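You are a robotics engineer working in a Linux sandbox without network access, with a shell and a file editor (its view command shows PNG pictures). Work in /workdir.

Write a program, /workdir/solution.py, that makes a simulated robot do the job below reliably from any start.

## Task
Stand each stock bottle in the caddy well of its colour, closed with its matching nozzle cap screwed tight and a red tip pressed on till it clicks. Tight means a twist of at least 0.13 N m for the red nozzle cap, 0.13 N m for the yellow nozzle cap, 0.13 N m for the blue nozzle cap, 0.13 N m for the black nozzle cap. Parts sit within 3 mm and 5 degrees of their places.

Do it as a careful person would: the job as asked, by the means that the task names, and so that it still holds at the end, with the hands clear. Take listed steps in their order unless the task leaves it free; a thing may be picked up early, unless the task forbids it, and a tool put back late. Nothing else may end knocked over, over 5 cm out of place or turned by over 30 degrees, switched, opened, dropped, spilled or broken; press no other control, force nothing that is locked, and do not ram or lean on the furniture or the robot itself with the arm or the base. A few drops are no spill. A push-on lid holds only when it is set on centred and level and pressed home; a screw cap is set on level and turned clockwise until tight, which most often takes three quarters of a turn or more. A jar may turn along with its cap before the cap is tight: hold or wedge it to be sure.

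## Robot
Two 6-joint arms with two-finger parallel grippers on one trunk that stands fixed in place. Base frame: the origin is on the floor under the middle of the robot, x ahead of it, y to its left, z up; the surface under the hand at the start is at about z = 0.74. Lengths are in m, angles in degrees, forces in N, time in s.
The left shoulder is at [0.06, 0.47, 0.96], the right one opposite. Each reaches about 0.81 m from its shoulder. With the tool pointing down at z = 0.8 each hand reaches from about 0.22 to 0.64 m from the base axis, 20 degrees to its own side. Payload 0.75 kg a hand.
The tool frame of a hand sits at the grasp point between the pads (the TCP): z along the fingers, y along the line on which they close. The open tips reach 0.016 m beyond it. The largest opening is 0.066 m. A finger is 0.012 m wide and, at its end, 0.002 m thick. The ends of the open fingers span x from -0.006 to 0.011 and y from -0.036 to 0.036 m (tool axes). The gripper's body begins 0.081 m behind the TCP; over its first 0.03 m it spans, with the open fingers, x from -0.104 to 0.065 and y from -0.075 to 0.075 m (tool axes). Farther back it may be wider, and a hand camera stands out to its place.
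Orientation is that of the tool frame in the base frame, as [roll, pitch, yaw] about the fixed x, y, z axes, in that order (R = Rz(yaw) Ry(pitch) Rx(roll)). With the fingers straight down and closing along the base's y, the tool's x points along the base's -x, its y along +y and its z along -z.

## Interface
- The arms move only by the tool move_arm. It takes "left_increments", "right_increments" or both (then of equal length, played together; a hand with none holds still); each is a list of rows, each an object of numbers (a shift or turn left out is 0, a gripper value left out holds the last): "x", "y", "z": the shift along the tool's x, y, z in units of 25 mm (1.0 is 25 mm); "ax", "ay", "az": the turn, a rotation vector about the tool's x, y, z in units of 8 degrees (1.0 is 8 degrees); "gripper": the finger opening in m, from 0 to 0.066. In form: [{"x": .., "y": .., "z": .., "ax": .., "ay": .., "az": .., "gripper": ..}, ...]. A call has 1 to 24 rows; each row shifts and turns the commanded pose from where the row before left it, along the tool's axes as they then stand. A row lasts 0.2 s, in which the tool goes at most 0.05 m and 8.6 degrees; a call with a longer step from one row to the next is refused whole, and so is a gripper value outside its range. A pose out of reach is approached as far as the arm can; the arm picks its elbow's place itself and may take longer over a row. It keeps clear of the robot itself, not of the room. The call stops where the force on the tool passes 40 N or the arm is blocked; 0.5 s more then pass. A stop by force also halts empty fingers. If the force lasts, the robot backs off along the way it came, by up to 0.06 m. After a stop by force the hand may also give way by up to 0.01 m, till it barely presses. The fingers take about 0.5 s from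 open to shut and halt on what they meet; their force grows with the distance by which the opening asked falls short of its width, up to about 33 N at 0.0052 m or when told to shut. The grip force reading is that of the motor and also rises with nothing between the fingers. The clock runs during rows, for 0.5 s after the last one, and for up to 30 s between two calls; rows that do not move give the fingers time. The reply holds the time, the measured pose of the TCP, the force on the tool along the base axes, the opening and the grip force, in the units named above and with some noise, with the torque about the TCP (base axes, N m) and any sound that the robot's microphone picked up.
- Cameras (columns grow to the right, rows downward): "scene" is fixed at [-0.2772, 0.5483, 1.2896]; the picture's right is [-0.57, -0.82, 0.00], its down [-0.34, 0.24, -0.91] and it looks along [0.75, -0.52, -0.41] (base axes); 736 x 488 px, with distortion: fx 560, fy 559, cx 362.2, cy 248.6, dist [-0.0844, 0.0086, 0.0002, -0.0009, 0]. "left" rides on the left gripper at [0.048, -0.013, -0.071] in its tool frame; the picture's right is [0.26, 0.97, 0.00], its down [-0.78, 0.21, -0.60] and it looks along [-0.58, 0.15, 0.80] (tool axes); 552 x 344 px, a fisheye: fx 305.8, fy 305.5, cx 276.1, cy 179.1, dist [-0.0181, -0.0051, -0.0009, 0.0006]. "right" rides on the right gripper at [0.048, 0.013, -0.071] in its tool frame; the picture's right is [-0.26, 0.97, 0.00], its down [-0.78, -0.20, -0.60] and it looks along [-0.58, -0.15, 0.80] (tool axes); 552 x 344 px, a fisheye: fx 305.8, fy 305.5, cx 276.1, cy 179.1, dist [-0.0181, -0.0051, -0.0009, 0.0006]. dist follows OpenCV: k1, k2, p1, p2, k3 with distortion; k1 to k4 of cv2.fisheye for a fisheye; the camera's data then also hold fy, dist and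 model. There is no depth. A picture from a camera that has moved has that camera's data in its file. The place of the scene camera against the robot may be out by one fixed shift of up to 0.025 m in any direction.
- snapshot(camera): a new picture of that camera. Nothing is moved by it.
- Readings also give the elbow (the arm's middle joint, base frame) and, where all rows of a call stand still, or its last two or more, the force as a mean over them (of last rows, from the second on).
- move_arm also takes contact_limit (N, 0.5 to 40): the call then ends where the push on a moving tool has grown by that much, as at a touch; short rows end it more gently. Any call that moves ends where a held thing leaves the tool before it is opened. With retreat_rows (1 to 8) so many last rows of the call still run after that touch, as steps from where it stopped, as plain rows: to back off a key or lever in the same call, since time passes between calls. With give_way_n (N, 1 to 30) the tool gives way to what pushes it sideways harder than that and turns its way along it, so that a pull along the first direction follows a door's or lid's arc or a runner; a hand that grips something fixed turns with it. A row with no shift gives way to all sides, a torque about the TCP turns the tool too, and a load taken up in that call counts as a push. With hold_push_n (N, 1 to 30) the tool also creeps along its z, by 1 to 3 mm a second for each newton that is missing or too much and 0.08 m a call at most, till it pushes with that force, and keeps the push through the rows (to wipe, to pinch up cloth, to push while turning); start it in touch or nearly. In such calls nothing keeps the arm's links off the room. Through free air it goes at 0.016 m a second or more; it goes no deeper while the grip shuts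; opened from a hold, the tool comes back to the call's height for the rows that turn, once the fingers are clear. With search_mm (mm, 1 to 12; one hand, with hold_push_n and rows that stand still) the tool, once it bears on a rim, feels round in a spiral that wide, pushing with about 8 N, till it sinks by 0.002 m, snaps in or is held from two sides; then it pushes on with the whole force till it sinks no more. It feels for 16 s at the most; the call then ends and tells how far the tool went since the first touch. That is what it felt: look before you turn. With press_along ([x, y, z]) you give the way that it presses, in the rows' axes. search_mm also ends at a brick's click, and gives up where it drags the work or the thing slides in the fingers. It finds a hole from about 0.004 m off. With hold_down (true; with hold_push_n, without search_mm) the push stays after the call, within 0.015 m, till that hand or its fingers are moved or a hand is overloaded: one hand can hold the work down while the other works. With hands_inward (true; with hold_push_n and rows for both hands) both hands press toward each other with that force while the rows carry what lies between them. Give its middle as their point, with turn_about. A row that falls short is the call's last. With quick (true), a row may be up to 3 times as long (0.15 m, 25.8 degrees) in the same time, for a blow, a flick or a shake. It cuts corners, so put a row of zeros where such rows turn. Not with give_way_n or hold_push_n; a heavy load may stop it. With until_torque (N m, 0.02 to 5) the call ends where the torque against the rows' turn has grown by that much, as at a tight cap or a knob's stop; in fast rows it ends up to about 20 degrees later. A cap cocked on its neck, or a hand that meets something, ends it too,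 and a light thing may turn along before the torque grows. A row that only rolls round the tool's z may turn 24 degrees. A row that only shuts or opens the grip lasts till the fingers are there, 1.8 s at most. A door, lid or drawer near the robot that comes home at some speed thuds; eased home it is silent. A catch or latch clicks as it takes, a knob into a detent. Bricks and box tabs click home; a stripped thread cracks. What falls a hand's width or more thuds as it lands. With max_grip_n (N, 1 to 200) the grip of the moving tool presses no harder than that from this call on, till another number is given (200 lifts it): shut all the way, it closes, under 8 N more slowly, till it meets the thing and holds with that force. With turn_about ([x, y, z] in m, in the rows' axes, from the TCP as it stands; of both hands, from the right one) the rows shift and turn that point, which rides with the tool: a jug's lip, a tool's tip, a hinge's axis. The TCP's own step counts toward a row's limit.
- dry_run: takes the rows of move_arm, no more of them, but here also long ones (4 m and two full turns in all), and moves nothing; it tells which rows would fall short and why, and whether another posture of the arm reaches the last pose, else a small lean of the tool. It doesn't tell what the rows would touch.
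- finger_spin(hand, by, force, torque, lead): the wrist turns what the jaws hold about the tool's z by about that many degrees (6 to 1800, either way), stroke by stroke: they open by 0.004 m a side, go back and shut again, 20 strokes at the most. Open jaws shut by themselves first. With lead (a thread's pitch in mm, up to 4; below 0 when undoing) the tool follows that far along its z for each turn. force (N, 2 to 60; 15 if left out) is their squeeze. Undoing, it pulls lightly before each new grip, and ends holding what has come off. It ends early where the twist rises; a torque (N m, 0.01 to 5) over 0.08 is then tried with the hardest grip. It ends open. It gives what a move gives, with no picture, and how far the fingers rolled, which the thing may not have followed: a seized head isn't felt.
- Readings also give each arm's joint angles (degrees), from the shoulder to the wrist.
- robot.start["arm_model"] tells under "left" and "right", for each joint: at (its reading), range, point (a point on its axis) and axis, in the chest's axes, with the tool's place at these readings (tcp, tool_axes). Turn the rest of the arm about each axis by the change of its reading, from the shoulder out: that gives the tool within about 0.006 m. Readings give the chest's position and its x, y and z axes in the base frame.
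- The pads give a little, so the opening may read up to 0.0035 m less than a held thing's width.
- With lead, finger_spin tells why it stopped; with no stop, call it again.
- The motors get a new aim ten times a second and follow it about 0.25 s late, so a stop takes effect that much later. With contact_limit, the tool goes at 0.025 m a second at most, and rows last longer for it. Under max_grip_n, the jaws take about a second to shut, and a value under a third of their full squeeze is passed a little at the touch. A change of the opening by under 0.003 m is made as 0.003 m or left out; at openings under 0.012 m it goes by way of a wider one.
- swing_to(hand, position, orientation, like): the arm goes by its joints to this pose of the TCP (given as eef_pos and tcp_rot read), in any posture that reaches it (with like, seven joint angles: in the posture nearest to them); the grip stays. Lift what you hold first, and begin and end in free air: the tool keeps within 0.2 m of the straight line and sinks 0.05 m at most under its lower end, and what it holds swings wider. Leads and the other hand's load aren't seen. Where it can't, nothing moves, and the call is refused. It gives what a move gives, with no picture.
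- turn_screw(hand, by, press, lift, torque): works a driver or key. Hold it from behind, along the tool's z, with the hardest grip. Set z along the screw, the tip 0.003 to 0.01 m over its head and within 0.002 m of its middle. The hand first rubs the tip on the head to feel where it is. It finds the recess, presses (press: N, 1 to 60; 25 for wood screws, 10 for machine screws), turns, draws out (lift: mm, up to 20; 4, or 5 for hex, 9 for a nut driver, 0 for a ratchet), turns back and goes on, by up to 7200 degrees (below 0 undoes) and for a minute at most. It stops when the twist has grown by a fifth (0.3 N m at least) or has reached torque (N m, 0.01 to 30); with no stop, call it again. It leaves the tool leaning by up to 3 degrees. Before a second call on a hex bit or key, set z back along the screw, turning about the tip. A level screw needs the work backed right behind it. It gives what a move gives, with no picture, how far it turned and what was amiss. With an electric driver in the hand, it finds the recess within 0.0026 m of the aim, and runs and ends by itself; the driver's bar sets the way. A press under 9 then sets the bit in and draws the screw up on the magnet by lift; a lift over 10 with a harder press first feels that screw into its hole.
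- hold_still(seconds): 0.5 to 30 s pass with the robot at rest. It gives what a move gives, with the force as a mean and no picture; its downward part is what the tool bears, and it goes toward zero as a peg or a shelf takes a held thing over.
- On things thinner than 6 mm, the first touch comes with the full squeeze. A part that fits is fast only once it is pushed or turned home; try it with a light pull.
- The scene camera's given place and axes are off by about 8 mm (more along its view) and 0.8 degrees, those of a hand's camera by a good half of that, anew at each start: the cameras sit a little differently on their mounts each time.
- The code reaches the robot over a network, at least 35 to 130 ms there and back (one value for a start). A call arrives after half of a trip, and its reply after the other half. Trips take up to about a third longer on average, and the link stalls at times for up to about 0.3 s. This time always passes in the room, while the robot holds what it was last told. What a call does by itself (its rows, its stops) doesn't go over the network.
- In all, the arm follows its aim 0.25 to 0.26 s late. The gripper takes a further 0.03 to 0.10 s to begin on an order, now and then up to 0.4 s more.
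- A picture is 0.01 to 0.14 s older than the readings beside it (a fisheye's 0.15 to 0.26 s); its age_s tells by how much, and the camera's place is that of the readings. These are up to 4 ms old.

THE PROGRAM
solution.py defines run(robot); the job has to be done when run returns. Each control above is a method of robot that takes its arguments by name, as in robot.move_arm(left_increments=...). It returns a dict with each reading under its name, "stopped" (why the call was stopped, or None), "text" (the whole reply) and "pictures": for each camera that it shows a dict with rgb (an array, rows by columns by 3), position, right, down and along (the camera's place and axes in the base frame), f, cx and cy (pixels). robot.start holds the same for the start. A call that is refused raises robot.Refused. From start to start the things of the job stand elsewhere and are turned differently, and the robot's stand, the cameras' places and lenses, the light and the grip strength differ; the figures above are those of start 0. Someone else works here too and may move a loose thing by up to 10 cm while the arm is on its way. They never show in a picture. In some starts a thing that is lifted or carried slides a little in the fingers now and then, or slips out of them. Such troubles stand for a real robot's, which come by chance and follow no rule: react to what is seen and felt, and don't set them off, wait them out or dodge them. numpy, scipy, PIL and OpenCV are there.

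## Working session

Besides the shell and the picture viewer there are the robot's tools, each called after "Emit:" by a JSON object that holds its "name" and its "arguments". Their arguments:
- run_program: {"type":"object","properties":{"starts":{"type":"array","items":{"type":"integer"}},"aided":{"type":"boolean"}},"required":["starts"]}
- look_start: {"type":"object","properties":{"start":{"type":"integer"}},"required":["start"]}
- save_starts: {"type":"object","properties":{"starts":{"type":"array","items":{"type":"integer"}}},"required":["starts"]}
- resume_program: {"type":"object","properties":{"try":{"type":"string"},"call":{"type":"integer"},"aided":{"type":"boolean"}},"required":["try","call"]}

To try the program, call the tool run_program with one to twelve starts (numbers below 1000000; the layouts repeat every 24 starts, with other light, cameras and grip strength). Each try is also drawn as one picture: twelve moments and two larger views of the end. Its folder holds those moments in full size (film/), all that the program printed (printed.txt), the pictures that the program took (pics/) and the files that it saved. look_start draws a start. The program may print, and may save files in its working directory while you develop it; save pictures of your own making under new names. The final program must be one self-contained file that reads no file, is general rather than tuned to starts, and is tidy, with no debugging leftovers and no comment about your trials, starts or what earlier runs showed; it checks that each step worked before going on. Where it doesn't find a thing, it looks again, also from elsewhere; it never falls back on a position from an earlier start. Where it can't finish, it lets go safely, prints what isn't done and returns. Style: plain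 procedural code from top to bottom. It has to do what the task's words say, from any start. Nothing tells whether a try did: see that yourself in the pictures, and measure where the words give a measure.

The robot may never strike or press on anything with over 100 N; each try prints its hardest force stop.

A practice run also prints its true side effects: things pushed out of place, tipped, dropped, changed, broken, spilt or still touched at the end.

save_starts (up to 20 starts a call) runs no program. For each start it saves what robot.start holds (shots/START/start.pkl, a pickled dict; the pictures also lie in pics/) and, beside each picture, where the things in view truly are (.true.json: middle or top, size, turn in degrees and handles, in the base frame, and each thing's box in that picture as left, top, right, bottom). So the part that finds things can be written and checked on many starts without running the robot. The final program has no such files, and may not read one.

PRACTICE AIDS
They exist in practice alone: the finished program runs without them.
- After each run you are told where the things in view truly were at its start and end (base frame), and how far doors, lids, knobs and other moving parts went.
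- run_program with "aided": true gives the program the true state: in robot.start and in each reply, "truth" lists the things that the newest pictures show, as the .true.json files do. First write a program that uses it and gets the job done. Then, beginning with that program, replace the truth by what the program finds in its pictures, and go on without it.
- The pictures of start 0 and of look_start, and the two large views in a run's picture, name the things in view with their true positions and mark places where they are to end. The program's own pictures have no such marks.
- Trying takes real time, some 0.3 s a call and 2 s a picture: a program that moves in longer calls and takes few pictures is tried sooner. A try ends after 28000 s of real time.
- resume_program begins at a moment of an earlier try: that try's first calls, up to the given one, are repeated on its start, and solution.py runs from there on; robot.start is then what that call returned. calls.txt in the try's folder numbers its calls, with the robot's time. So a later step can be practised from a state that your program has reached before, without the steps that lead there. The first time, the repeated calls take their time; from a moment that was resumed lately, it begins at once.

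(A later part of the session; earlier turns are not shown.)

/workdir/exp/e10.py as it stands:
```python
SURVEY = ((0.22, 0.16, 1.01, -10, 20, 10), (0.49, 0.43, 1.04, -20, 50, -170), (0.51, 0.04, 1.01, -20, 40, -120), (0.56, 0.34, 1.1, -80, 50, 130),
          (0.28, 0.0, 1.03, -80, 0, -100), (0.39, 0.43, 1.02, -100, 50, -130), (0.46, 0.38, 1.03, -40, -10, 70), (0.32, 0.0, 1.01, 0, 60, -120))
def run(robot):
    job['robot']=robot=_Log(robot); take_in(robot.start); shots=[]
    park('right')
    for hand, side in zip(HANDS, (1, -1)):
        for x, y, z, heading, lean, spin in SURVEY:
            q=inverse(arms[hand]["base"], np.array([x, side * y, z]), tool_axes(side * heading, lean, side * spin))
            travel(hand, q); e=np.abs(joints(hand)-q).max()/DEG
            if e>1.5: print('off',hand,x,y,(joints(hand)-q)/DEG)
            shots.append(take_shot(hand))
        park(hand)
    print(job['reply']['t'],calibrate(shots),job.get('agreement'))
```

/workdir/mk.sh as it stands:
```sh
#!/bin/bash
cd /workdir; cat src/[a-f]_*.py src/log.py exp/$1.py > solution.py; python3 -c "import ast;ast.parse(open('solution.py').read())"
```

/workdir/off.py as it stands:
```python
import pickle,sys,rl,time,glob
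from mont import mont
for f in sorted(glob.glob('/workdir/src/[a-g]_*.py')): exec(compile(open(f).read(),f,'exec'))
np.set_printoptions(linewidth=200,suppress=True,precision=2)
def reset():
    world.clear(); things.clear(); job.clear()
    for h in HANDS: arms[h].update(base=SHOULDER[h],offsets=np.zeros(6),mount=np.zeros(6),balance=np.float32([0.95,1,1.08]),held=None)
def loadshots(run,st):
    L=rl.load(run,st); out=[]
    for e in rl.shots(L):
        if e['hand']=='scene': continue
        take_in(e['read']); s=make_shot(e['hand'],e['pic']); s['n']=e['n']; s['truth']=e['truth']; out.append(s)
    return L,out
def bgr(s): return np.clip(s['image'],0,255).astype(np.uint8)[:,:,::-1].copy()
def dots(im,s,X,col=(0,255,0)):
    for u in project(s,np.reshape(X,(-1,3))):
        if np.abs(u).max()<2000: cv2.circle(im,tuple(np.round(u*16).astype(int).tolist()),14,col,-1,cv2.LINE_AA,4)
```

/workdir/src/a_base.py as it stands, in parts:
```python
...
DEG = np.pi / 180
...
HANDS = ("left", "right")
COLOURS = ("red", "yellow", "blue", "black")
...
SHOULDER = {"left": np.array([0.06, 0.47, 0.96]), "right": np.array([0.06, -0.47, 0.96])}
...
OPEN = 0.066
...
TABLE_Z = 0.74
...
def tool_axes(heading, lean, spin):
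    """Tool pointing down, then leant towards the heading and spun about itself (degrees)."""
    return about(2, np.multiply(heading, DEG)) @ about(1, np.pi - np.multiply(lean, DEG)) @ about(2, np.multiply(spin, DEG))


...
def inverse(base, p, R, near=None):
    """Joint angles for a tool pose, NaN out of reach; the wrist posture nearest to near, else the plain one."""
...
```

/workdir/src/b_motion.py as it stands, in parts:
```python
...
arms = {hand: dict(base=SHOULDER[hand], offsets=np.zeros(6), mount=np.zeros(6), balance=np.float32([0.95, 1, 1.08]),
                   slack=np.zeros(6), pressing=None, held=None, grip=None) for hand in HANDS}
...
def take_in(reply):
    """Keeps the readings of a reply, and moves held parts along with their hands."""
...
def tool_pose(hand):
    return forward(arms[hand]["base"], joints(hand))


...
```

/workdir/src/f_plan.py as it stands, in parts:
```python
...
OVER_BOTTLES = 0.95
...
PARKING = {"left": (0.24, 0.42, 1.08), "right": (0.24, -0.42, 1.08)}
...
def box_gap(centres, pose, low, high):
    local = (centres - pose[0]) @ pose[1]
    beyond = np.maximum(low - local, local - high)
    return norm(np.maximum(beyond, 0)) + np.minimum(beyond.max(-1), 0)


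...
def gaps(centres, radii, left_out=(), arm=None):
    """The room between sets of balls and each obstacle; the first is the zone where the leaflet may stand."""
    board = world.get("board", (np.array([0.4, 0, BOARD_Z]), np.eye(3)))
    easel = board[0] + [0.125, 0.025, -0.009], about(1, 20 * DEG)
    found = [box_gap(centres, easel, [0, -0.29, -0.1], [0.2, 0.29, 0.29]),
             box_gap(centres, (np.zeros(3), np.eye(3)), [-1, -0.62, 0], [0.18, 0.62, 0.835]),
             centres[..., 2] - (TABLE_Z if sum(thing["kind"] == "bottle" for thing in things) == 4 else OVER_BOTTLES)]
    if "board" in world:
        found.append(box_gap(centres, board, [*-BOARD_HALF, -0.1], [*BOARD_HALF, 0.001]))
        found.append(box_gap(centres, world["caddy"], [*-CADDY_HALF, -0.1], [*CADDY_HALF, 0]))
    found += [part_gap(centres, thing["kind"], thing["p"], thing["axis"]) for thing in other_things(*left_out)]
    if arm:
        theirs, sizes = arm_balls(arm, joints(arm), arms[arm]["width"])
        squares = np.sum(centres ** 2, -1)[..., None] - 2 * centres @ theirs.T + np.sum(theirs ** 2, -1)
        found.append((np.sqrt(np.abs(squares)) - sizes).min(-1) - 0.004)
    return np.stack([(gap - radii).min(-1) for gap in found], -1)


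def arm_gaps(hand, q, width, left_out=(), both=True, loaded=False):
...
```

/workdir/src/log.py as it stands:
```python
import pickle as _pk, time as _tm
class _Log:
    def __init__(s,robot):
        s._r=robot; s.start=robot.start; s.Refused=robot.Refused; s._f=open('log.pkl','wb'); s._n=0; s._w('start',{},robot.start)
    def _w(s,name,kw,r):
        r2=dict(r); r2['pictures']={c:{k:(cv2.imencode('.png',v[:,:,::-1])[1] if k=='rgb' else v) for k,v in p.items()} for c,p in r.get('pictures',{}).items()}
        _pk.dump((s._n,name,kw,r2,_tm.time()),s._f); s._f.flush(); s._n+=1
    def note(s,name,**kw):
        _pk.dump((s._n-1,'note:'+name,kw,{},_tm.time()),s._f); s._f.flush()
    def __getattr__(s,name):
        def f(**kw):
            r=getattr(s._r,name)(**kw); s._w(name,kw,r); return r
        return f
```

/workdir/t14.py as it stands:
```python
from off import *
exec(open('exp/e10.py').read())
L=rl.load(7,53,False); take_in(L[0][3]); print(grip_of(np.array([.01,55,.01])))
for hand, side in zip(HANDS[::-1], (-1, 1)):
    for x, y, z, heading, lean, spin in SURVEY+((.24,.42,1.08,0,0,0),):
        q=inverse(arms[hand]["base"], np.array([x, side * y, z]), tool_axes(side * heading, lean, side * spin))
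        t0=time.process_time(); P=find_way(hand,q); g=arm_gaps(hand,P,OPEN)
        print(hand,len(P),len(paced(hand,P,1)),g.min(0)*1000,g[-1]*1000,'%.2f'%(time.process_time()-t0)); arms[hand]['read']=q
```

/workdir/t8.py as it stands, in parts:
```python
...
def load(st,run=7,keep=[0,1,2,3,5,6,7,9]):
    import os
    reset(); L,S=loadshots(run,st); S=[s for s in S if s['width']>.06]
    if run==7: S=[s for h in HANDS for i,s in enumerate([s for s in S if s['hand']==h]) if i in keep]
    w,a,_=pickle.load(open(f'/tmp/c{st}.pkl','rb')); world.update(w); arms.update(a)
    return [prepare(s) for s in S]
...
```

```bash
cd /workdir && cat src/e_things.py t8.py t6.py rl.py mont.py sh.py truth.py
```

```text
# ---------------------------------------------------------------- finding the parts

def along_axis(thing, height):
    return thing["p"] + height * thing["axis"]


def middle(thing):
    return along_axis(thing, BODY[thing["kind"]] / 2)


def length(thing):
    return PROFILE[thing["kind"]][-1, 0]


def name(thing):
    return thing["colour"] + " " + thing["kind"]


def other_things(*left_out):
    return [thing for thing in things if all(thing["number"] != entry["number"] for entry in left_out)]


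def hull_points(thing, count=16):
    rings = [ring_directions(count) * radius + EZ * height for height, radius in PROFILE[thing["kind"]][1:-1]]
    return thing["p"] + np.vstack(rings) @ turn_onto(EZ, thing["axis"]).T


def beyond_edge(fixture, half, points):
    return (np.abs((points - world[fixture][0]) @ world[fixture][1])[..., :2] - half).max(-1)


def ground(points):
    return np.where(beyond_edge("board", BOARD_HALF, points) < 0, BOARD_Z, TABLE_Z)


def resting_height(kind, axis):
    """How high the middle of a part with this axis is over its lowest point."""
    height, radius = PROFILE[kind].T
    return np.max((BODY[kind] / 2 - height) * axis[2] + radius * norm(axis[:2]))


def outline(thing, eye, spacing):
    """The outline of a part as seen from eye: points, tangents, outward directions, and which bound its colour."""
    profile, a = PROFILE[thing["kind"]], thing["axis"]
    level = (eye - thing["p"]) @ a
    toward = eye - along_axis(thing, level)
    frame = np.array([unit(toward), np.cross(a, unit(toward)), a])
    view = (eye - thing["p"]) @ frame.T
    normals = unit(np.diff(profile, axis=0)) * [1, -1]
    limits = normals[:, 0] * profile[:-1, 1] - normals[:, 1] * (level - profile[:-1, 0])
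    parts = []
    for k, ((sideways, upward), (height, radius)) in enumerate(zip(normals, profile)):
        if abs(limits[k]) < sideways * view[0]:
            for angle in np.arccos(limits[k] / (sideways * view[0])) * np.array([1, -1]):
                out = np.array([np.cos(angle), np.sin(angle), 0])
                points, tangents = line_points(*[z * EZ + r * out for z, r in profile[k:k + 2]], spacing)
                parts.append((points, tangents, 0 * points + sideways * out + upward * EZ))
        if radius > 0:
            out = ring_directions(int(2 * np.pi * radius / spacing) + 6)
            below, above = (normals[j, 0] * view[0] * out[:, 0] > limits[j] for j in (k - 1, k))
            painted = thing["kind"] == "bottle" and abs(height - BODY["bottle"]) < 1e-6
            out, mean = out[above if painted else below != above], (0, 1) if painted else normals[k - 1] + normals[k]
            parts.append((height * EZ + radius * out, np.cross(EZ, out), mean[0] * out + mean[1] * EZ))
    points, tangents, outward = map(np.vstack, zip(*parts))
    rays = points[:, None] + unit(view - points)[:, None] * np.linspace(-2, 2, 20)[:, None] * RADIUS[thing["kind"]]
    within = norm(rays[..., :2]) < np.interp(rays[..., 2], *profile[1:-1].T, left=0, right=0) - 0.0008
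    shown = ~within.any(1) | ((outward[:, 2] == 1) & (outward[:, 0] == 0))
    coloured = (points[:, 2] < BODY["bottle"] + 1e-6)[shown]
    return thing["p"] + points[shown] @ frame, tangents[shown] @ frame, outward[shown] @ frame, coloured


def view_of(thing, shot):
    """The clear view of a shot, without what stands between the camera and this part."""
    clear, (p, R) = shot["clear"].copy(), world["caddy"]
    for other in other_things(thing):
        if norm(middle(other) - shot["at"]) < norm(middle(thing) - shot["at"]):
            blot(clear, shot, hull_points(other), 1)
    ends = (np.array([middle(thing), shot["at"]]) - p) @ R
    if not ((ends > [*CADDY_HALF, 0]).all(0).any() or (ends[:, :2] < -CADDY_HALF).all(0).any()):
        blot(clear, shot, caddy_corners(), 1)
    return clear


def thing_misses(thing, shot, clear, reach):
    radius, pixel = RADIUS[thing["kind"]], norm(middle(thing) - shot["at"]) / shot["focus"][0]
    points, along, outward, coloured = outline(thing, shot["at"], max(3.5 * pixel, radius / 8))
    J, miss, weight = edge_misses(shot, points, along, outward, reach, middle(thing), shot["maps"][thing["colour"]], clear,
                                  np.where(coloured, 0.25, 0.6), radius / pixel * (0.35 if thing["kind"] == "bottle" else 0.05))
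    within, without = (sample(shot["maps"][thing["colour"]], project(shot, points + share * radius * unit(outward))) for share in (-0.35, 0.3))
    sunk = (beyond_edge("caddy", CADDY_HALF, points) < 0) & ((points - world["caddy"][0]) @ world["caddy"][1][:, 2] < 0.004)
    return J, miss, np.where(sunk, -1, weight), coloured, within - without


def views_of(thing, shots, most=8):
    """The nearest shots that show some of the part, each with its clear view."""
    views = []
    for shot in sorted(shots, key=lambda shot: norm(middle(thing) - shot["at"])):
        pixels = project(shot, hull_points(thing, 8))
        if len(views) < most and sample(shot["clear"], pixels).mean() > 0.1:
            clear = view_of(thing, shot)
            if sample(clear, pixels).mean() > 0.1:
                views.append((shot, clear))
    return views


def fit(thing, views, spread, frame=np.eye(3), slack=0.005):
    """The part moved to where its outline meets the edges in the views, with how well they agree then.

    spread tells how far it may shift and turn along the axes of frame, slack how far off the edges may be at first.
    """
    thing, total, axes = dict(thing, agreement=0, contrast=0, evidence=0), np.zeros(6), np.kron(np.eye(2), frame)
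    if not views:
        return thing
    for share in (1, 0.7, 0.5, 0.3, 0.15, 0):
        reaches = [int(min(3 + share * slack * shot["focus"][0] / norm(middle(thing) - shot["at"]), 40)) for shot, _ in views]
        J, miss, weight, coloured, contrast = map(np.concatenate, zip(*[thing_misses(thing, *view, reach) for view, reach in zip(views, reaches)]))
        change = robust_step(J @ axes, miss, weight, np.array(spread), -total, max(reaches))
        total += change
        thing["p"], thing["axis"] = shifted((thing["p"], thing["axis"]), axes @ change, middle(thing))
    met = np.clip(weight / 0.5, 0, 1) * np.exp(-0.5 * ((miss - J @ axes @ change) / 1.3) ** 2)
    shown = weight >= 0
    thing["agreement"] = met[shown & coloured].sum() / (np.sum(shown & coloured) + 5)
    thing["contrast"] = contrast[shown & coloured].sum() / (np.sum(shown & coloured) + 5)
    thing["evidence"] = np.sum((met - 0.4 + (contrast - 0.2) * coloured)[shown])
    return thing


def rested(thing):
    """The part laid exactly on board or table, if it stands or lies flat there."""
    kind, axis = thing["kind"], thing["axis"]
    flat = EZ if axis[2] > 0.7 else unit(unit(axis * [1, 1, 0]) - EZ * 0.05 * (kind == "tip"))
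    centre = np.r_[middle(thing)[:2], ground(middle(thing)) + resting_height(kind, flat)]
    if angle_between(axis, flat) > (10 if kind == "tip" else 5) * DEG or norm(centre - middle(thing)) > 0.004:
        return thing
    return dict(thing, p=centre - flat * BODY[kind] / 2, axis=flat)


def votes(maps, points):
    """How much the points look like the colour, over the shots that show them."""
    seen = sum(sample(image, project(shot, points)) for shot, image in maps)
    return seen[..., 0] / (seen[..., 1] + 0.3)


def likely_poses(part, shots, centre, extent):
    """A few poses, well apart, in which the part would fill a patch of its colour and no more."""
    kind, radius, half, maps = part["kind"], RADIUS[part["kind"]], BODY[part["kind"]] / 2, []
    for shot in shots:
        clear = shot["clear"].copy()
        for corners in [caddy_corners()] + [hull_points(other) for other in other_things(part)]:
            blot(clear, shot, corners, 1)
        maps.append((shot, np.dstack([shot["maps"][part["colour"]] * clear, clear])))
    grid = np.stack(np.meshgrid(*[np.arange(c - e, c + e, 0.45 * radius) for c, e in zip(centre[:2], extent)], [0.0]), -1)[:, :, 0]
    grid[..., 2] = ground(grid)
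    allowed = (beyond_edge("caddy", CADDY_HALF, grid) > 0.5 * radius) & (grid[..., 0] > world["board"][0][0] - 0.21)
    ring = ring_directions(6)
    inner = np.vstack([0.55 * radius * ring[k::2] + z * half * EZ for k, z in ((0, -0.75), (1, 0), (0, 0.75))])
    outer = np.vstack([1.7 * radius * ring[k::2] + z * half * EZ for k, z in ((0, -0.5), (1, 0.5))]
                      + [0.5 * radius * ring[::2] + z * (half + 0.7 * radius) * EZ for z in (-1, 1)])
    found = []
    for tilt in {"bottle": (0, 50, 90), "cap": (0, 20, 90, 140), "tip": (0, 55, 93, 130)}[kind]:
        axes = np.sin(tilt * DEG) * ring_directions(16 if tilt else 1) + np.cos(tilt * DEG) * EZ
        places = grid + resting_height(kind, axes[0]) * EZ
        near = votes(maps, places)
        places = places.reshape(-1, 3)[np.argsort(((cv2.blur(near, (11, 11)) - near) * allowed).ravel())[:300]]
        turns = np.array([turn_onto(EZ, axis).T for axis in axes])
        fills, spills = (votes(maps, places[:, None, None] + points @ turns).mean(-1) for points in (inner, outer))
        scores = (fills - 0.9 * spills).ravel()
        for _ in range(3):
            best = scores.argmax()
            place, axis = places[best // len(axes)], axes[best % len(axes)]
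            found.append((scores[best], dict(part, p=place - half * axis, axis=axis)))
            scores[np.repeat(norm(places - place) < 2 * radius, len(axes))] = -1
    top = max(score for score, _ in found)
    return [pose for score, pose in found if score > max(0.08, 0.5 * top)]


def turned_round(thing):
    axis = thing["axis"] * [-1, -1, 1]
    return dict(thing, p=middle(thing) - axis * BODY[thing["kind"]] / 2, axis=axis)


def best_fit(thing, shots, slack):
    """The better of the fits for a part as it is guessed and, if it lies, the other way round."""
    views, lying = views_of(thing, shots), abs(thing["axis"][2]) < 0.7 and thing["kind"] != "cap"
    flat = abs(thing["axis"][2]) < 0.06 or thing["axis"][2] > 0.999
    spread = [0.01, 0.01, 0.0005, 0.01, 0.01, 0.3] if flat else [0.01, 0.01, 0.002, 0.1, 0.1, 0.3]
    fits = [fit(thing, views, spread, slack=slack)]
    if lying:
        fits.append(fit(turned_round(fits[0]) if flat else dict(fits[0], p=along_axis(fits[0], BODY[thing["kind"]]), axis=-fits[0]["axis"]),
                        views, spread, slack=0.003))
    best = max(fits, key=lambda entry: entry["evidence"])
    return rested(best) if flat else best


def plausible(thing):
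    return thing["agreement"] > 0.62 and thing["contrast"] > 0.15


def search(part, shots, centre=(0.48, 0.0), extent=(0.3, 0.56)):
    """The part where the shots show it best within a region, or None."""
    fits = [best_fit(pose, shots, 0.6 * RADIUS[part["kind"]]) for pose in likely_poses(part, shots, centre, extent)]
    job.setdefault("fits", []).extend(fits)
    return max(filter(plausible, fits), key=lambda entry: entry["evidence"], default=None)
from t3 import *
def load(st,run=7,keep=[0,1,2,3,5,6,7,9]):
    import os
    reset(); L,S=loadshots(run,st); S=[s for s in S if s['width']>.06]
    if run==7: S=[s for h in HANDS for i,s in enumerate([s for s in S if s['hand']==h]) if i in keep]
    w,a,_=pickle.load(open(f'/tmp/c{st}.pkl','rb')); world.update(w); arms.update(a)
    return [prepare(s) for s in S]
def gauge(S):
    c=truthof(S,'bottle caddy'); p,R=world['caddy']; b=truthof(S,'grey work board'); Rb=world['board'][1]; G=about(2,np.arctan2(Rb[1,0],Rb[0,0])-b['yaw']*DEG)
    return lambda x:(G@(np.array(x)-c['centre'])+p-R[:,2]*.024)*[1,1,0]+[0,0,x[2]]
def draw(s,ts):
    im=bgr(s)
    for t in ts:
        P=outline(t,s['at'],3.5*norm(middle(t)-s['at'])/305)[0]; dots(im,s,P)
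    return im
PARTS=[dict(kind=k,colour=c) for k in('bottle','cap') for c in COLOURS]+[dict(kind='tip',colour='red') for _ in range(4)]
for i,p in enumerate(PARTS): p['number']=i
if __name__=='__main__':
  for st in map(int,sys.argv[1:]):
    S=load(st); to=gauge(S); t0=time.process_time(); out=[]
    T=[t for s in S[::-1] for t in s['truth']]
    for _ in range(2):
      for part in PARTS:
        if len(other_things(part))==len(things):
            t=search(part,S)
            if t: things.append(t)
    for part in PARTS:
        t=([t for t in things if t['number']==part['number']]+[None])[0]
        if t is None: out.append('MISSING '+name(part)); continue
        t.update(best_fit(t,S,.002)); c=along_axis(t,length(t)/2)
        tt=min([x for x in T if x['name'].endswith(t['kind']) and x['name'].startswith(t['colour'])],key=lambda x:norm(to(x['centre'])-c))
        e=(c-to(tt['centre']))*1000
        (norm(e)>2.2 or abs(np.arccos(t['axis'][2])/DEG-tt['tilt'])>5 or t['agreement']<.6) and out.append('%s%s %s t%d/%d a%.2f c%.2f e%d'%(t['colour'][:3],t['kind'][0],np.round(e).astype(int),np.arccos(t['axis'][2])/DEG,tt['tilt'],t['agreement'],t['contrast'],t['evidence'])+(' !!' if norm(e)>5 else ''))
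    for f in job['fits']:
        c=along_axis(f,length(f)/2); d=min(norm(to(x['centre'])-c) for x in T if x['name'].endswith(f['kind']) and x['name'].startswith(f['colour']))
        open('/tmp/fits.txt','a').write('%d %s %s %.4f %.2f %.2f %d\n'%(st,f['kind'],f['colour'],d,f['agreement'],f['contrast'],f['evidence']))
    print(st,'%.0fs'%(time.process_time()-t0),' | '.join(out))
  mont([draw(s,things) for s in S],4,'v/a.png',.9)
# colour statistics of things, from truth
from t3 import *
D={}
for st in range(48,60):
    S=trial(st,[0,1,2,3,5,6,7,9]); pickle.dump((world,arms,[{k:v for k,v in s.items() if k not in('image','maps','clear')} for s in S]),open(f'/tmp/c{st}.pkl','wb'))
    c=truthof(S,'bottle caddy'); p,R=world['caddy']; G=about(2,np.arctan2(R[1,0],R[0,0])-c['yaw']*DEG)
    to=lambda x:(G@(np.array(x)-c['centre'])+p-R[:,2]*.024)*[1,1,0]+[0,0,x[2]]
    for s in S:
        prepare(s); im=s['image']*arms[s['hand']]['balance']; usual=np.percentile(im.max(2)[s['clear']>0],75)
        def add(k,X):
            u=project(s,X); ok=sample(s['clear'],u)>.99
            D.setdefault(k,[]).extend(np.c_[sample(im,u),np.full(len(u),usual)][ok])
        r=np.random.default_rng(0)
        for t in s['truth']:
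            n=t['name'].split()
            if n[-1] in('cap','tip','bottle'):
                x=to(t['centre'])-[0,0,{'cap':.005,'tip':0,'bottle':.02*(t['tilt']<10)}[n[-1]]]
                add(n[0]+' '+n[-1],x+r.uniform(-1,1,(6,3))*{'cap':[.01,.01,0],'tip':.002,'bottle':.012}[n[-1]])
        add('board',world['board'][0]+r.uniform(-1,1,(12,3))*[.03,.2,0]+[-.06,-.05,0]); add('table',world['board'][0]+r.uniform(-1,1,(12,3))*[.03,.4,0]+[-.15,0,0]); add('well',p+WELLS@R.T+r.uniform(-1,1,(4,3))*[.015,.015,0])
pickle.dump(D,open('/tmp/cols.pkl','wb'))
import pickle,glob,cv2,numpy as np
def rundir(n,s=None):
    return sorted(glob.glob(f'/workdir/runs/{int(n):03d}_*'+('' if s is None else f'start{s}')))[0]
def load(n,s=None,decode=True):
    fs=glob.glob(rundir(n,s)+'/**/log.pkl',recursive=True)
    f=open(fs[0],'rb'); out=[]
    while True:
        try: e=pickle.load(f)
        except Exception: break
        if decode:
            for p in e[3].get('pictures',{}).values(): p['rgb']=cv2.imdecode(p['rgb'],1)[:,:,::-1].copy()
        out.append(e)
    return out
def shots(L):
    out=[];last=None
    for e in L:
        if 'left_eef_pos' in e[3]: last=e[3]
        if e[1]=='snapshot':
            c,p=list(e[3]['pictures'].items())[0]; out.append(dict(n=e[0],hand=c,pic=p,read=last,truth=e[3].get('truth')))
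    return out
import sys,cv2,numpy as np
def mont(files,cols,out,scale=1.0,crop=None,labels=None):
    ims=[]
    for i,f in enumerate(files):
        im=cv2.imread(f) if isinstance(f,str) else f
        if crop: im=im[crop[1]:crop[3],crop[0]:crop[2]]
        im=cv2.resize(im,None,fx=scale,fy=scale,interpolation=cv2.INTER_AREA if scale<1 else cv2.INTER_CUBIC)
        if labels: cv2.putText(im,str(labels[i]),(4,16),0,0.55,(0,255,0),1,cv2.LINE_AA)
        ims.append(im)
    H=max(i.shape[0] for i in ims);W=max(i.shape[1] for i in ims)
    ims=[cv2.copyMakeBorder(i,0,H-i.shape[0],0,W-i.shape[1],0) for i in ims]
    while len(ims)%cols: ims.append(np.zeros_like(ims[0]))
    cv2.imwrite(out,np.vstack([np.hstack(ims[i:i+cols]) for i in range(0,len(ims),cols)]))
import rl,sys
from mont import mont
L=rl.load(int(sys.argv[1]),int(sys.argv[2])); S=rl.shots(L)
if len(sys.argv)>3: S=eval('S[%s]'%sys.argv[3])
cols=3 if len(S)<10 else 4 if len(S)<21 else 5
mont([s['pic']['rgb'][:,:,::-1].copy() for s in S],cols,'v/a.png',min(1,3.0/cols),labels=[s['n'] for s in S])
import json,glob
def things(s):
    out={}
    for c in ['scene','left','right']:
        for t in json.load(open(f'shots/{s}/pics/000_{c}.true.json'))['things']:
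            out[(t['name'],tuple(t['centre']) if 'centre' in t else None)]=t
    return list(out.values())
if __name__=='__main__':
    import sys
    for s in range(int(sys.argv[1]),int(sys.argv[2])):
        T=things(s)
        print('==',s)
        for key in ['caddy','board','bottle','cap','tip']:
            print('  ',key,' | '.join(f"{t['name'].split()[0][:3] if key in('bottle','cap') else ''} {t['centre'][0]*1000:.0f},{t['centre'][1]*1000:.0f},{t['centre'][2]*1000:.0f}"+(f" y{t['yaw']:.0f}" if t['tilt']>3 or key in('caddy','board') else '')+(f" t{t['tilt']}" if t['tilt'] else '') for t in T if t['name'].endswith(key)))
```

View /workdir/start0/pics/000_scene.png

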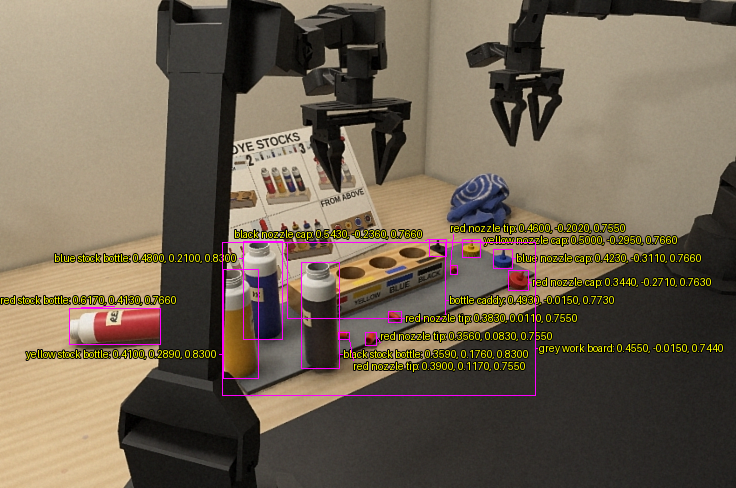

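```bash
cd /workdir && export OMP_NUM_THREADS=1 && cat t13.py | head -70; python3 t14.py; python3 truth.py 0 24
```

```text
from t8 import *
S=load(53); h='left'; s0=S[0]; reset(); place_camera(s0)
arms['right']['read']=inverse(SHOULDER['right'],np.array([.25,-.45,1.05]),tool_axes(0,0,0)); s0['reads']['right']=arms['right']['read']; CL=clear_view(s0)
rng=np.random.default_rng(1); B=SHOULDER[h]
def shot(q):
    s=dict(s0,reads={h:q}); place_camera(s); return s
C=[]
while len(C)<1500:
    p=np.round([rng.uniform(.22,.56),rng.uniform(-.02,.46),rng.uniform(.98,1.16)],2); a=(rng.integers(-10,3)*10,rng.integers(-2,7)*10,rng.integers(-17,19)*10)
    q=inverse(B,p,tool_axes(*a))
    if not np.isfinite(q).all() or (q<JOINT_LOW+.17).any() or (q>JOINT_HIGH-.17).any() or abs(q[4])<.35 or abs(q[3])>1.2 or q[2]<.6: continue
    c,r=arm_balls(h,q,OPEN)
    if (c[:-4,2]-r[:-4]).min()<.975 or ((c[:,0]+r>.55)&(c[:,2]-r<1.05)).any() or (c[:,1]-r).min()<-.08: continue
    C.append((p,a,q))
LAY=[(.405,-.065),(.455,-.015),(.505,-.115),(.505,-.015),(.455,.1),(.405,.03)]
def info(s,lay):
    R=about(2,-np.pi/2); out=[]; o=np.array([lay[0],lay[1],.78])
    ow=np.tile(ring_directions(28),(4,1)); parts=[(np.array([lay[0]+.038,lay[1],.797]),np.repeat(WELLS,28,0)+WELL_RADIUS*ow,np.cross(EZ,ow)),(np.array([lay[0]+.038,lay[1],.797]),)+rectangle_outline(CADDY_HALF)[:2],(np.array([*lay,.749]),)+tuple(x[::3] for x in rectangle_outline(BOARD_HALF)[:2])]
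    P=np.vstack([p+x@R.T for p,x,_ in parts]); A=np.vstack([a@R.T for _,_,a in parts])
    u,sl=pixel_slopes(s,P); t=unit(np.einsum('nij,nj->ni',sl,A)); ac=np.einsum('ni,nij->nj',t[:,::-1]*[-1,1],sl); v=sample(CL,u)>.99
    J=np.hstack([ac,np.cross(P-o,ac)])[v]; I=J.T@J*.3
    I=np.linalg.inv(np.linalg.inv(I+np.eye(6))+np.diag([.0003]*3+[.001]*3)**2)
    T=camera_twists(s,o); T=np.hstack([T,-np.eye(6)[:,[0,1,5]]]); return T.T@I@T, v[:112].mean()
WK=[inverse(B,np.array(p),tool_axes(*a)) for p,a in [((.35,0,.76),(-55,0,0)),((.35,0,.76),(-55,35,150)),((.35,-.03,.81),(-70,80,0)),((.5,.25,.87),(-25,10,-90)),((.5,-.02,.9),(-30,50,0)),((.35,0,.93),(-55,55,0)),((.5,-.02,.9),(-30,50,160))]]
def wk(lay):
    out=[]
    for q in WK:
        p=forward(B,q)[0]; T=np.zeros((3,18)); T[:,:6]=joint_twists(B,q,p)[:3]; T[:,6:9]=np.eye(3); T[:,15:17]=-np.eye(3)[:,:2]; T[:,17]=-np.cross(EZ,p-[*lay,.78]); out.append(T)
    return np.vstack(out)
W=np.array([wk(l) for l in LAY]); P0=np.diag(np.r_[ERROR_SPREAD,.05,.05,.1]**-2.0); P0[9:12,9:12]+=np.diag([.0005,.0005,.001])**2@np.eye(3)*0+np.diag(np.array([.0005,.0005,.001])**-2.0)
G=np.array([[x,y,.77] for x in np.arange(.28,.73,.055) for y in np.arange(-.05,.46,.05) if x<.63 or y>.05])
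def ev(q):
    s=shot(q); I,v=zip(*[info(s,l) for l in LAY]); d=G-s['at']; vis=(sample(CL,project(s,G[:,None]+ring_directions(4)*.025)).mean(1))*np.minimum(1,(.36/norm(d))**2)
    return np.array(I),np.array(v),vis,vis[:,None]*unit(d)
E=[ev(c[2]) for c in C]
def cost(es):
    I=P0+sum(e[0] for e in es); cov=np.sqrt(np.mean(np.einsum('lij,ljk,lik->li',W,np.linalg.inv(I),W)))*1000
    n=sum(e[2] for e in es); div=n-norm(sum(e[3] for e in es)); cad=sum(np.minimum(e[1]/.6,1)**2 for e in es)
    return cov+6*np.mean(np.exp(-n/1.5))+1.5*np.mean(np.exp(-div/.4))+2*np.mean(np.exp(-cad/1.5)),cov,n.min(),n.mean(),cad.min()
old=[ev(s['reads'][h]) for s in S[:8]]; print('old',np.round(cost(old),2))
for N in (8,9):
  sel=list(range(N))
  for it in range(4):
    for k in range(N):
        rest=[E[i] for j,i in enumerate(sel) if j!=k]; sel[k]=int(np.argmin([cost(rest+[e])[0] for e in E]))
  print(N,np.round(cost([E[i] for i in sel]),2))
  q0=inverse(B,np.array([.33,.15,1.05]),tool_axes(0,0,0))
  best=min(itertools.permutations(sel),key=lambda o:sum(np.abs(C[a][2]-C[b][2]).max() for a,b in zip(o,o[1:]))+np.abs(C[o[0]][2]-q0).max()) if N<9 else sorted(sel,key=lambda i:C[i][2][5])
  for i in best: print(tuple(C[i][0].tolist()+[int(x) for x in C[i][1]]),np.round(C[i][2]/DEG),E[i][1].round(1))
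(array([-0.  ,  0.  ,  0.02]), array([ 0.82,  0.  , -0.57]))
right 46 14 [144.68 120.13   5.13 162.27] [357.15 127.54  12.54 178.22] 0.77
right 58 28 [146.98 127.54  12.54 177.78] [182.72 127.67  12.67 446.16] 0.91
== 0
   caddy  493,-15,773 y-90
   board  455,-15,744 y-90
   bottle red 617,413,766 y-27 t90 | yel 410,289,830 | blu 480,210,830 | bla 359,176,830
   cap red 344,-271,763 y-27 t21 | yel 500,-295,766 | blu 423,-311,766 | bla 543,-236,766
   tip  356,83,755 y-148 t90 |  383,11,755 y106 t93 |  390,117,755 y-36 t93 |  460,-202,755 y52 t93
== 1
   caddy  413,-133,773 y2
   board  405,-65,744 y-90
   bottle red 449,-1,830 | yel 334,250,830 | blu 483,144,830 | bla 308,162,830
   cap red 521,-342,762 y-96 t17 | yel 422,-319,766 | blu 286,-296,761 y97 t15 | bla 499,-277,766
   tip  308,-31,755 y-77 t93 |  284,104,746 y-158 t93 |  337,24,755 y-32 t93 |  328,-219,755 y34 t93
== 2
   caddy  493,-15,773 y-90
   board  455,-15,744 y-90
   bottle red 512,295,830 | yel 407,408,765 y2 t90 | blu 505,189,830 | bla 361,150,830
   cap red 319,-314,757 | yel 565,-266,763 y-26 t23 | blu 378,-218,766 | bla 443,-233,766
   tip  415,108,755 y-46 t93 |  422,69,755 y12 t93 |  428,-22,755 y-36 t91 |  374,-149,755 y1 t93
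== 3
   caddy  493,-15,773 y-90
   board  455,-15,744 y-90
   bottle red 535,303,830 | yel 455,286,830 | blu 543,214,830 | bla 399,168,830
   cap red 402,-266,766 | yel 317,-248,757 | blu 573,-238,762 y59 t16 | bla 483,-271,766
   tip  347,2,751 y-178 t134 |  360,48,755 y101 t92 |  396,-16,755 y70 t93 |  421,-155,755 y47 t93
== 4
   caddy  493,-15,773 y-90
   board  455,-15,744 y-90
   bottle red 665,348,766 y-87 t90 | yel 418,268,830 | blu 525,186,830 | bla 406,169,830
   cap red 451,-235,766 | yel 509,-273,766 | blu 319,-263,757 | bla 549,-218,766
   tip  389,-14,755 y-13 t93 |  418,17,755 y-53 t93 |  384,110,755 y33 t93 |  382,-152,755 y-1 t91
== 5
   caddy  493,-15,773 y-90
   board  455,-15,744 y-90
   bottle red 549,265,830 | yel 415,301,830 | blu 505,189,830 | bla 371,228,830
   cap red 396,-303,766 | yel 460,-303,766 | blu 314,-257,757 | bla 541,-232,766
   tip  416,111,755 y74 t93 |  369,4,755 y-30 t93 |  366,101,755 y-65 t93 |  334,-120,746 y175 t93
== 6
   caddy  512,-98,772 y88 t10
   board  405,-15,744 y-90
   bottle red 454,300,830 | yel 365,299,830 | blu 455,189,830 | bla 334,206,830
   cap red 310,-284,766 | yel 450,-295,766 | blu 389,-225,766 | bla 523,-294,762 y-155 t16
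   tip  347,-11,755 y-17 t91 |  397,-12,755 y-77 t91 |  387,81,755 y16 t93 |  339,-155,755 y80 t93
== 7
   caddy  543,-15,773 y-90
   board  505,-15,744 y-90
   bottle red 567,299,830 | yel 468,424,765 y2 t90 | blu 555,189,830 | bla 406,179,830
   cap red 430,-287,766 | yel 500,-294,766 | blu 356,-268,757 | bla 550,-220,766
   tip  463,141,755 y100 t93 |  412,29,755 y99 t93 |  410,128,755 y84 t93 |  446,-74,755 y54 t93
== 8
   caddy  484,-66,773 y94
   board  405,-65,744 y-90
   bottle red 455,222,830 | yel 410,368,766 y-1 t90 | blu 455,139,830 | bla 314,154,830
   cap red 410,-364,766 | yel 331,-272,766 | blu 291,-331,762 y113 t18 | bla 520,-312,762 y-68 t18
   tip  341,65,755 y-29 t93 |  315,-14,755 y-33 t93 |  368,-16,755 y61 t93 |  381,113,755 y-9 t93
== 9
   caddy  530,-30,773 y-107
   board  455,-15,744 y-90
   bottle red 552,292,830 | yel 471,280,830 | blu 438,197,830 | bla 365,184,830
   cap red 568,-261,762 y150 t19 | yel 485,-247,766 | blu 345,-303,763 y-36 t24 | bla 420,-235,766
   tip  373,94,755 y-57 t93 |  403,-48,755 y62 t93 |  406,52,755 y-24 t93 |  586,172,746 y71 t93
== 10
   caddy  543,-15,773 y-90
   board  505,-15,744 y-90
   bottle red 580,302,830 | yel 412,293,830 | blu 555,189,830 | bla 423,169,830
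   cap red 368,-306,757 | yel 353,-219,757 | blu 455,-289,766 | bla 579,-249,766
   tip  384,-24,746 y134 t93 |  468,3,755 y-70 t93 |  415,6,755 y43 t93 |  622,115,746 y30 t93
== 11
   caddy  543,-15,773 y-90
   board  505,-15,744 y-90
   bottle red 510,301,830 | yel 412,262,830 | blu 570,192,830 | bla 455,189,830
   cap red 541,-300,766 | yel 586,-234,766 | blu 462,-307,766 | bla 392,-280,762 y-20 t19
   tip  450,124,755 y106 t93 |  476,75,755 y82 t93 |  428,-37,755 y-33 t93 |  505,-190,755 y-6 t91
== 12
   caddy  543,-115,773 y-90
   board  505,-115,744 y-90
   bottle red 595,309,765 y0 t90 | yel 472,193,830 | blu 662,80,808 y76 t50 | bla 449,107,830
   cap red 531,-333,766 | yel 392,-367,762 y-41 t20 | blu 460,-320,766 | bla 529,-389,766
   tip  448,-132,755 y10 t93 |  379,-147,746 y138 t93 |  415,-90,755 y98 t93 |  441,-264,755 y29 t93
== 13
   caddy  493,-115,773 y-90
   board  455,-115,744 y-90
   bottle red 505,172,830 | yel 371,313,765 y0 t90 | blu 532,98,830 | bla 445,92,830
   cap red 542,-322,766 | yel 470,-411,766 | blu 301,-350,757 | bla 385,-342,766
   tip  332,-2,746 y164 t91 |  343,-151,746 y-112 t93 |  393,-131,755 y-43 t93 |  361,-266,755 y20 t93
== 14
   caddy  493,-15,773 y-90
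   board  455,-15,744 y-90
   bottle red 469,273,830 | yel 334,419,766 y3 t90 | blu 505,189,830 | bla 365,200,830
   cap red 394,-237,766 | yel 470,-299,766 | blu 313,-235,757 | bla 571,-245,762 y163 t17
   tip  408,114,755 y66 t93 |  392,-51,755 y30 t93 |  367,14,755 y33 t93 |  528,-187,755 y110 t93
== 15
   caddy  493,-70,773 y-90
   board  455,-70,744 y-90
   bottle red 507,217,830 | yel 423,230,830 | blu 506,134,830 | bla 406,135,830
   cap red 339,-361,762 y-59 t18 | yel 501,-363,766 | blu 430,-323,766 | bla 551,-274,766
   tip  367,-84,755 y30 t93 |  416,-60,755 y75 t93 |  309,-47,746 y124 t93 |  420,-204,755 y52 t93
== 16
   caddy  493,-15,773 y-90
   board  455,-15,744 y-90
   bottle red 505,272,830 | yel 394,288,830 | blu 505,189,830 | bla 405,189,830
   cap red 312,-313,757 | yel 550,-294,766 | blu 416,-272,766 | bla 484,-222,766
   tip  344,70,746 y174 t93 |  387,85,755 y-147 t93 |  387,117,755 y-57 t93 |  345,169,746 y-178 t93
== 17
   caddy  493,-65,773 y-90
   board  455,-65,744 y-90
   bottle red 510,364,765 y-179 t90 | yel 370,228,830 | blu 672,135,765 y89 t90 | bla 405,139,830
   cap red 544,-345,766 | yel 454,-284,766 | blu 514,-285,766 | bla 300,-289,757
   tip  343,-25,746 y-140 t93 |  343,89,746 y156 t93 |  340,-86,746 y-155 t93 |  377,-124,755 y27 t93
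== 18
   caddy  496,-14,773 y-92
   board  458,-12,744 y-92
   bottle red 518,273,830 | yel 395,292,830 | blu 515,190,830 | bla 415,194,830
   cap red 382,-304,766 | yel 516,-287,766 | blu 455,-254,766 | bla 533,-218,766
   tip  376,-31,755 y-52 t93 |  371,137,755 y-149 t93 |  406,-26,755 y119 t93 |  359,-144,755 y-114 t93
== 19
   caddy  543,-115,773 y-90
   board  505,-115,744 y-90
   bottle red 712,235,766 y-89 t90 | yel 437,186,830 | blu 492,95,830 | bla 526,318,765 y0 t90
   cap red 476,-411,766 | yel 358,-375,757 | blu 539,-405,766 | bla 622,-355,762 y-131 t16
   tip  393,-148,746 y160 t93 |  427,-146,755 y9 t93 |  432,-28,755 y-20 t93 |  428,49,755 y124 t93
== 20
   caddy  443,-65,773 y-90
   board  405,-65,744 y-90
   bottle red 455,360,766 y0 t90 | yel 402,361,766 y179 t90 | blu 450,178,830 | bla 308,167,830
   cap red 289,-293,762 y-71 t17 | yel 442,-304,766 | blu 376,-360,766 | bla 521,-353,762 y-142 t17
   tip  344,86,755 y82 t93 |  372,-18,755 y64 t93 |  298,-18,751 y147 t56 |  311,-236,755 y-2 t93
== 21
   caddy  445,-66,773 y-93
   board  408,-64,744 y-93
   bottle red 444,254,830 | yel 372,225,830 | blu 506,130,830 | bla 339,144,830
   cap red 321,-333,766 | yel 421,-364,766 | blu 370,-267,766 | bla 473,-275,766
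   tip  382,32,755 y-113 t93 |  324,-54,755 y57 t93 |  341,32,755 y-174 t93 |  265,-125,746 y-69 t93
== 22
   caddy  564,-117,773 y81 t7
   board  461,-110,744 y-89
   bottle red 530,165,830 | yel 391,323,765 y1 t90 | blu 508,94,830 | bla 415,125,830
   cap red 434,-378,766 | yel 304,-404,757 | blu 554,-402,766 | bla 555,-332,766
   tip  435,-132,755 y-39 t93 |  440,14,755 y-36 t93 |  414,-24,755 y72 t93 |  395,-249,755 y50 t93
== 23
   caddy  493,-65,773 y-90
   board  455,-65,744 y-90
   bottle red 482,213,830 | yel 393,368,766 y-180 t90 | blu 505,139,830 | bla 362,109,830
   cap red 380,-362,766 | yel 518,-360,766 | blu 415,-295,766 | bla 512,-289,766
   tip  411,5,755 y103 t93 |  406,-57,755 y85 t93 |  360,-88,755 y-3 t93 |  369,-259,755 y85 t93Traceback (most recent call last):
  File "/workdir/t14.py", line 7, in <module>
    t0=time.process_time(); P=find_way(hand,q); g=arm_gaps(hand,P,OPEN)
                                                  ~~~~~~~~^^^^^^^^^^^^^
  File "/workdir/src/f_plan.py", line 55, in arm_gaps
    centres, radii = arm_balls(hand, q, width)
                     ~~~~~~~~~^^^^^^^^^^^^^^^^
  File "/workdir/src/b_motion.py", line 160, in arm_balls
    elbow, wrist, p, R, _ = chain(base, q)
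                            ~~~~~^^^^^^^^^
  File "/workdir/src/a_base.py", line 106, in chain
    waist = about(2, q[..., 0])
                     ~^^^^^^^^
IndexError: too many indices for array: array is 0-dimensional, but 1 were indexed
```

```bash
cd /workdir && export OMP_NUM_THREADS=1 && cat > t15.py <<'E'
from off import *
exec(open('exp/e10.py').read())
L=rl.load(7,53,False); take_in(L[0][3])
hand,side='right',-1
Q=[inverse(arms[hand]["base"], np.array([x, side * y, z]), tool_axes(side * heading, lean, side * spin)) for x, y, z, heading, lean, spin in SURVEY]
for q in Q: print(np.round(q/DEG),arm_gaps(hand,q,OPEN)*1000)
for a,b in zip(Q,Q[1:]):
    P=np.linspace(a,b,30); g=arm_gaps(hand,P,OPEN); print(g.min(0)*1000)
print(arms['left']['read']/DEG, tool_pose('left')[0])
E
python3 t15.py
```

```text
[ 73.  -7. 111. -19.  69.  58.] [357.15 127.54  12.54 178.22]
[ -2. -11. 120.  38.  29. 121.] [182.72 127.67  12.67 446.16]
[ 50.  32.  62. -24.  52. 158.] [ 73.27 111.3   -3.7  101.41]
[ -2.  24.  63.  50.  86. 147.] [107.29 116.76   1.76 424.2 ]
[ 65.  36.  41.   0. 102.  85.] [263.46 107.78  -7.22  -5.  ]
[-17.   6. 104.  43.  96.   7.] [246.96 124.85   9.85 470.49]
[ 15.  16.  75.  -4.  98. -96.] [129.24 120.77   5.77 339.71]
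[  80.   28.   80.  -63.   73. -140.] [262.64 114.21  -0.79  20.6 ]
[147.13 127.54  12.54 177.76]
[ 46.08 111.3   -3.7  101.41]
[ 25.23 111.3   -3.7  101.41]
[ 73.26 107.78  -7.22  -5.  ]
[ 89.62 107.78  -7.22  -5.  ]
[129.24 120.77   5.77 339.71]
[101.72 114.21  -0.79  18.71]
[-50.92  11.81  84.47   0.09  84.94 -50.82] [0.32 0.15 1.01]
```

```bash
cd /workdir && export OMP_NUM_THREADS=1 && python3 - <<'E'
s=open('src/f_plan.py').read()
s=s.replace('''             centres[..., 2] - (TABLE_Z if sum(thing["kind"] == "bottle" for thing in things) == 4 else OVER_BOTTLES)]
''','''             centres[..., 2] - TABLE_Z]
    if sum(thing["kind"] == "bottle" for thing in things) < len(COLOURS):
        found.append(box_gap(centres, (np.zeros(3), np.eye(3)), [0.25, -1, 0], [1, 1, OVER_BOTTLES]))
''')
open('src/f_plan.py','w').write(s)
s=open('t14.py').read()
s=s.replace("for hand, side in zip(HANDS[::-1], (-1, 1)):\n","arms['right']['read']=inverse(SHOULDER['right'],np.array(PARKING['right']),tool_axes(0,0,0))\nfor hand, side in zip(HANDS, (1, -1)):\n")
open('t14.py','w').write(s)
E
python3 t14.py
```

```text
(array([-0.  ,  0.  ,  0.02]), array([ 0.82,  0.  , -0.57]))
left 35 8 [213.44 122.79 217.79  41.07 411.71] [357.15 127.54 222.54  47.88 430.97] 0.03
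left 58 28 [129.92 127.54 222.54  22.24 430.97] [152.25 127.67 222.67  69.9  731.86] 0.03
left 76 15 [ 46.07 111.3  206.3   27.58 388.44] [ 73.27 111.3  206.3   27.58 388.44] 0.03
left 46 15 [ 25.24 111.3  206.3   25.49 388.44] [ 77.03 116.76 211.76 104.87 708.34] 0.03
left 58 23 [ 69.45 107.78 202.78  63.14 262.57] [263.46 107.78 202.78  63.15 262.57] 0.03
left 82 17 [ 81.29 107.78 202.78  38.27 262.57] [218.34 124.85 219.85  38.27 759.53] 0.03
left 43 24 [109.52 120.77 215.77  26.27 622.71] [109.52 120.77 215.77  57.82 622.71] 0.03
left 53 23 [ 97.55 114.21 209.21  23.48 284.1 ] [262.64 114.21 209.21  23.48 284.1 ] 0.03
left 89 37 [206.52 114.21 209.21  23.48 284.1 ] [334.11 123.49 218.49 113.53 680.6 ] 0.03
right 51 12 [300.46 123.49 218.49  47.88 430.97] [357.15 127.54 222.54  47.88 430.97] 0.03
right 58 28 [146.98 127.54 222.54  22.24 430.97] [182.72 127.67 222.67  69.9  731.86] 0.03
right 76 15 [ 46.07 111.3  206.3   27.58 388.44] [ 73.27 111.3  206.3   27.58 388.44] 0.03
right 46 15 [ 25.24 111.3  206.3   25.49 388.44] [107.29 116.76 211.76 104.87 708.34] 0.03
right 58 23 [ 73.22 107.78 202.78  63.14 262.57] [263.46 107.78 202.78  63.15 262.57] 0.03
right 82 17 [ 89.64 107.78 202.78  38.27 262.57] [246.96 124.85 219.85  38.27 759.53] 0.03
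right 43 24 [129.24 120.77 215.77  26.27 622.71] [129.24 120.77 215.77  57.82 622.71] 0.03
right 53 23 [101.48 114.21 209.21  23.48 284.1 ] [262.64 114.21 209.21  23.48 284.1 ] 0.03
right 89 37 [206.52 114.21 209.21  23.48 284.1 ] [350.41 123.49 218.49 113.53 680.6 ] 0.03
```

```bash
cd /workdir && ./mk.sh e10
```

```text
(no output)
```

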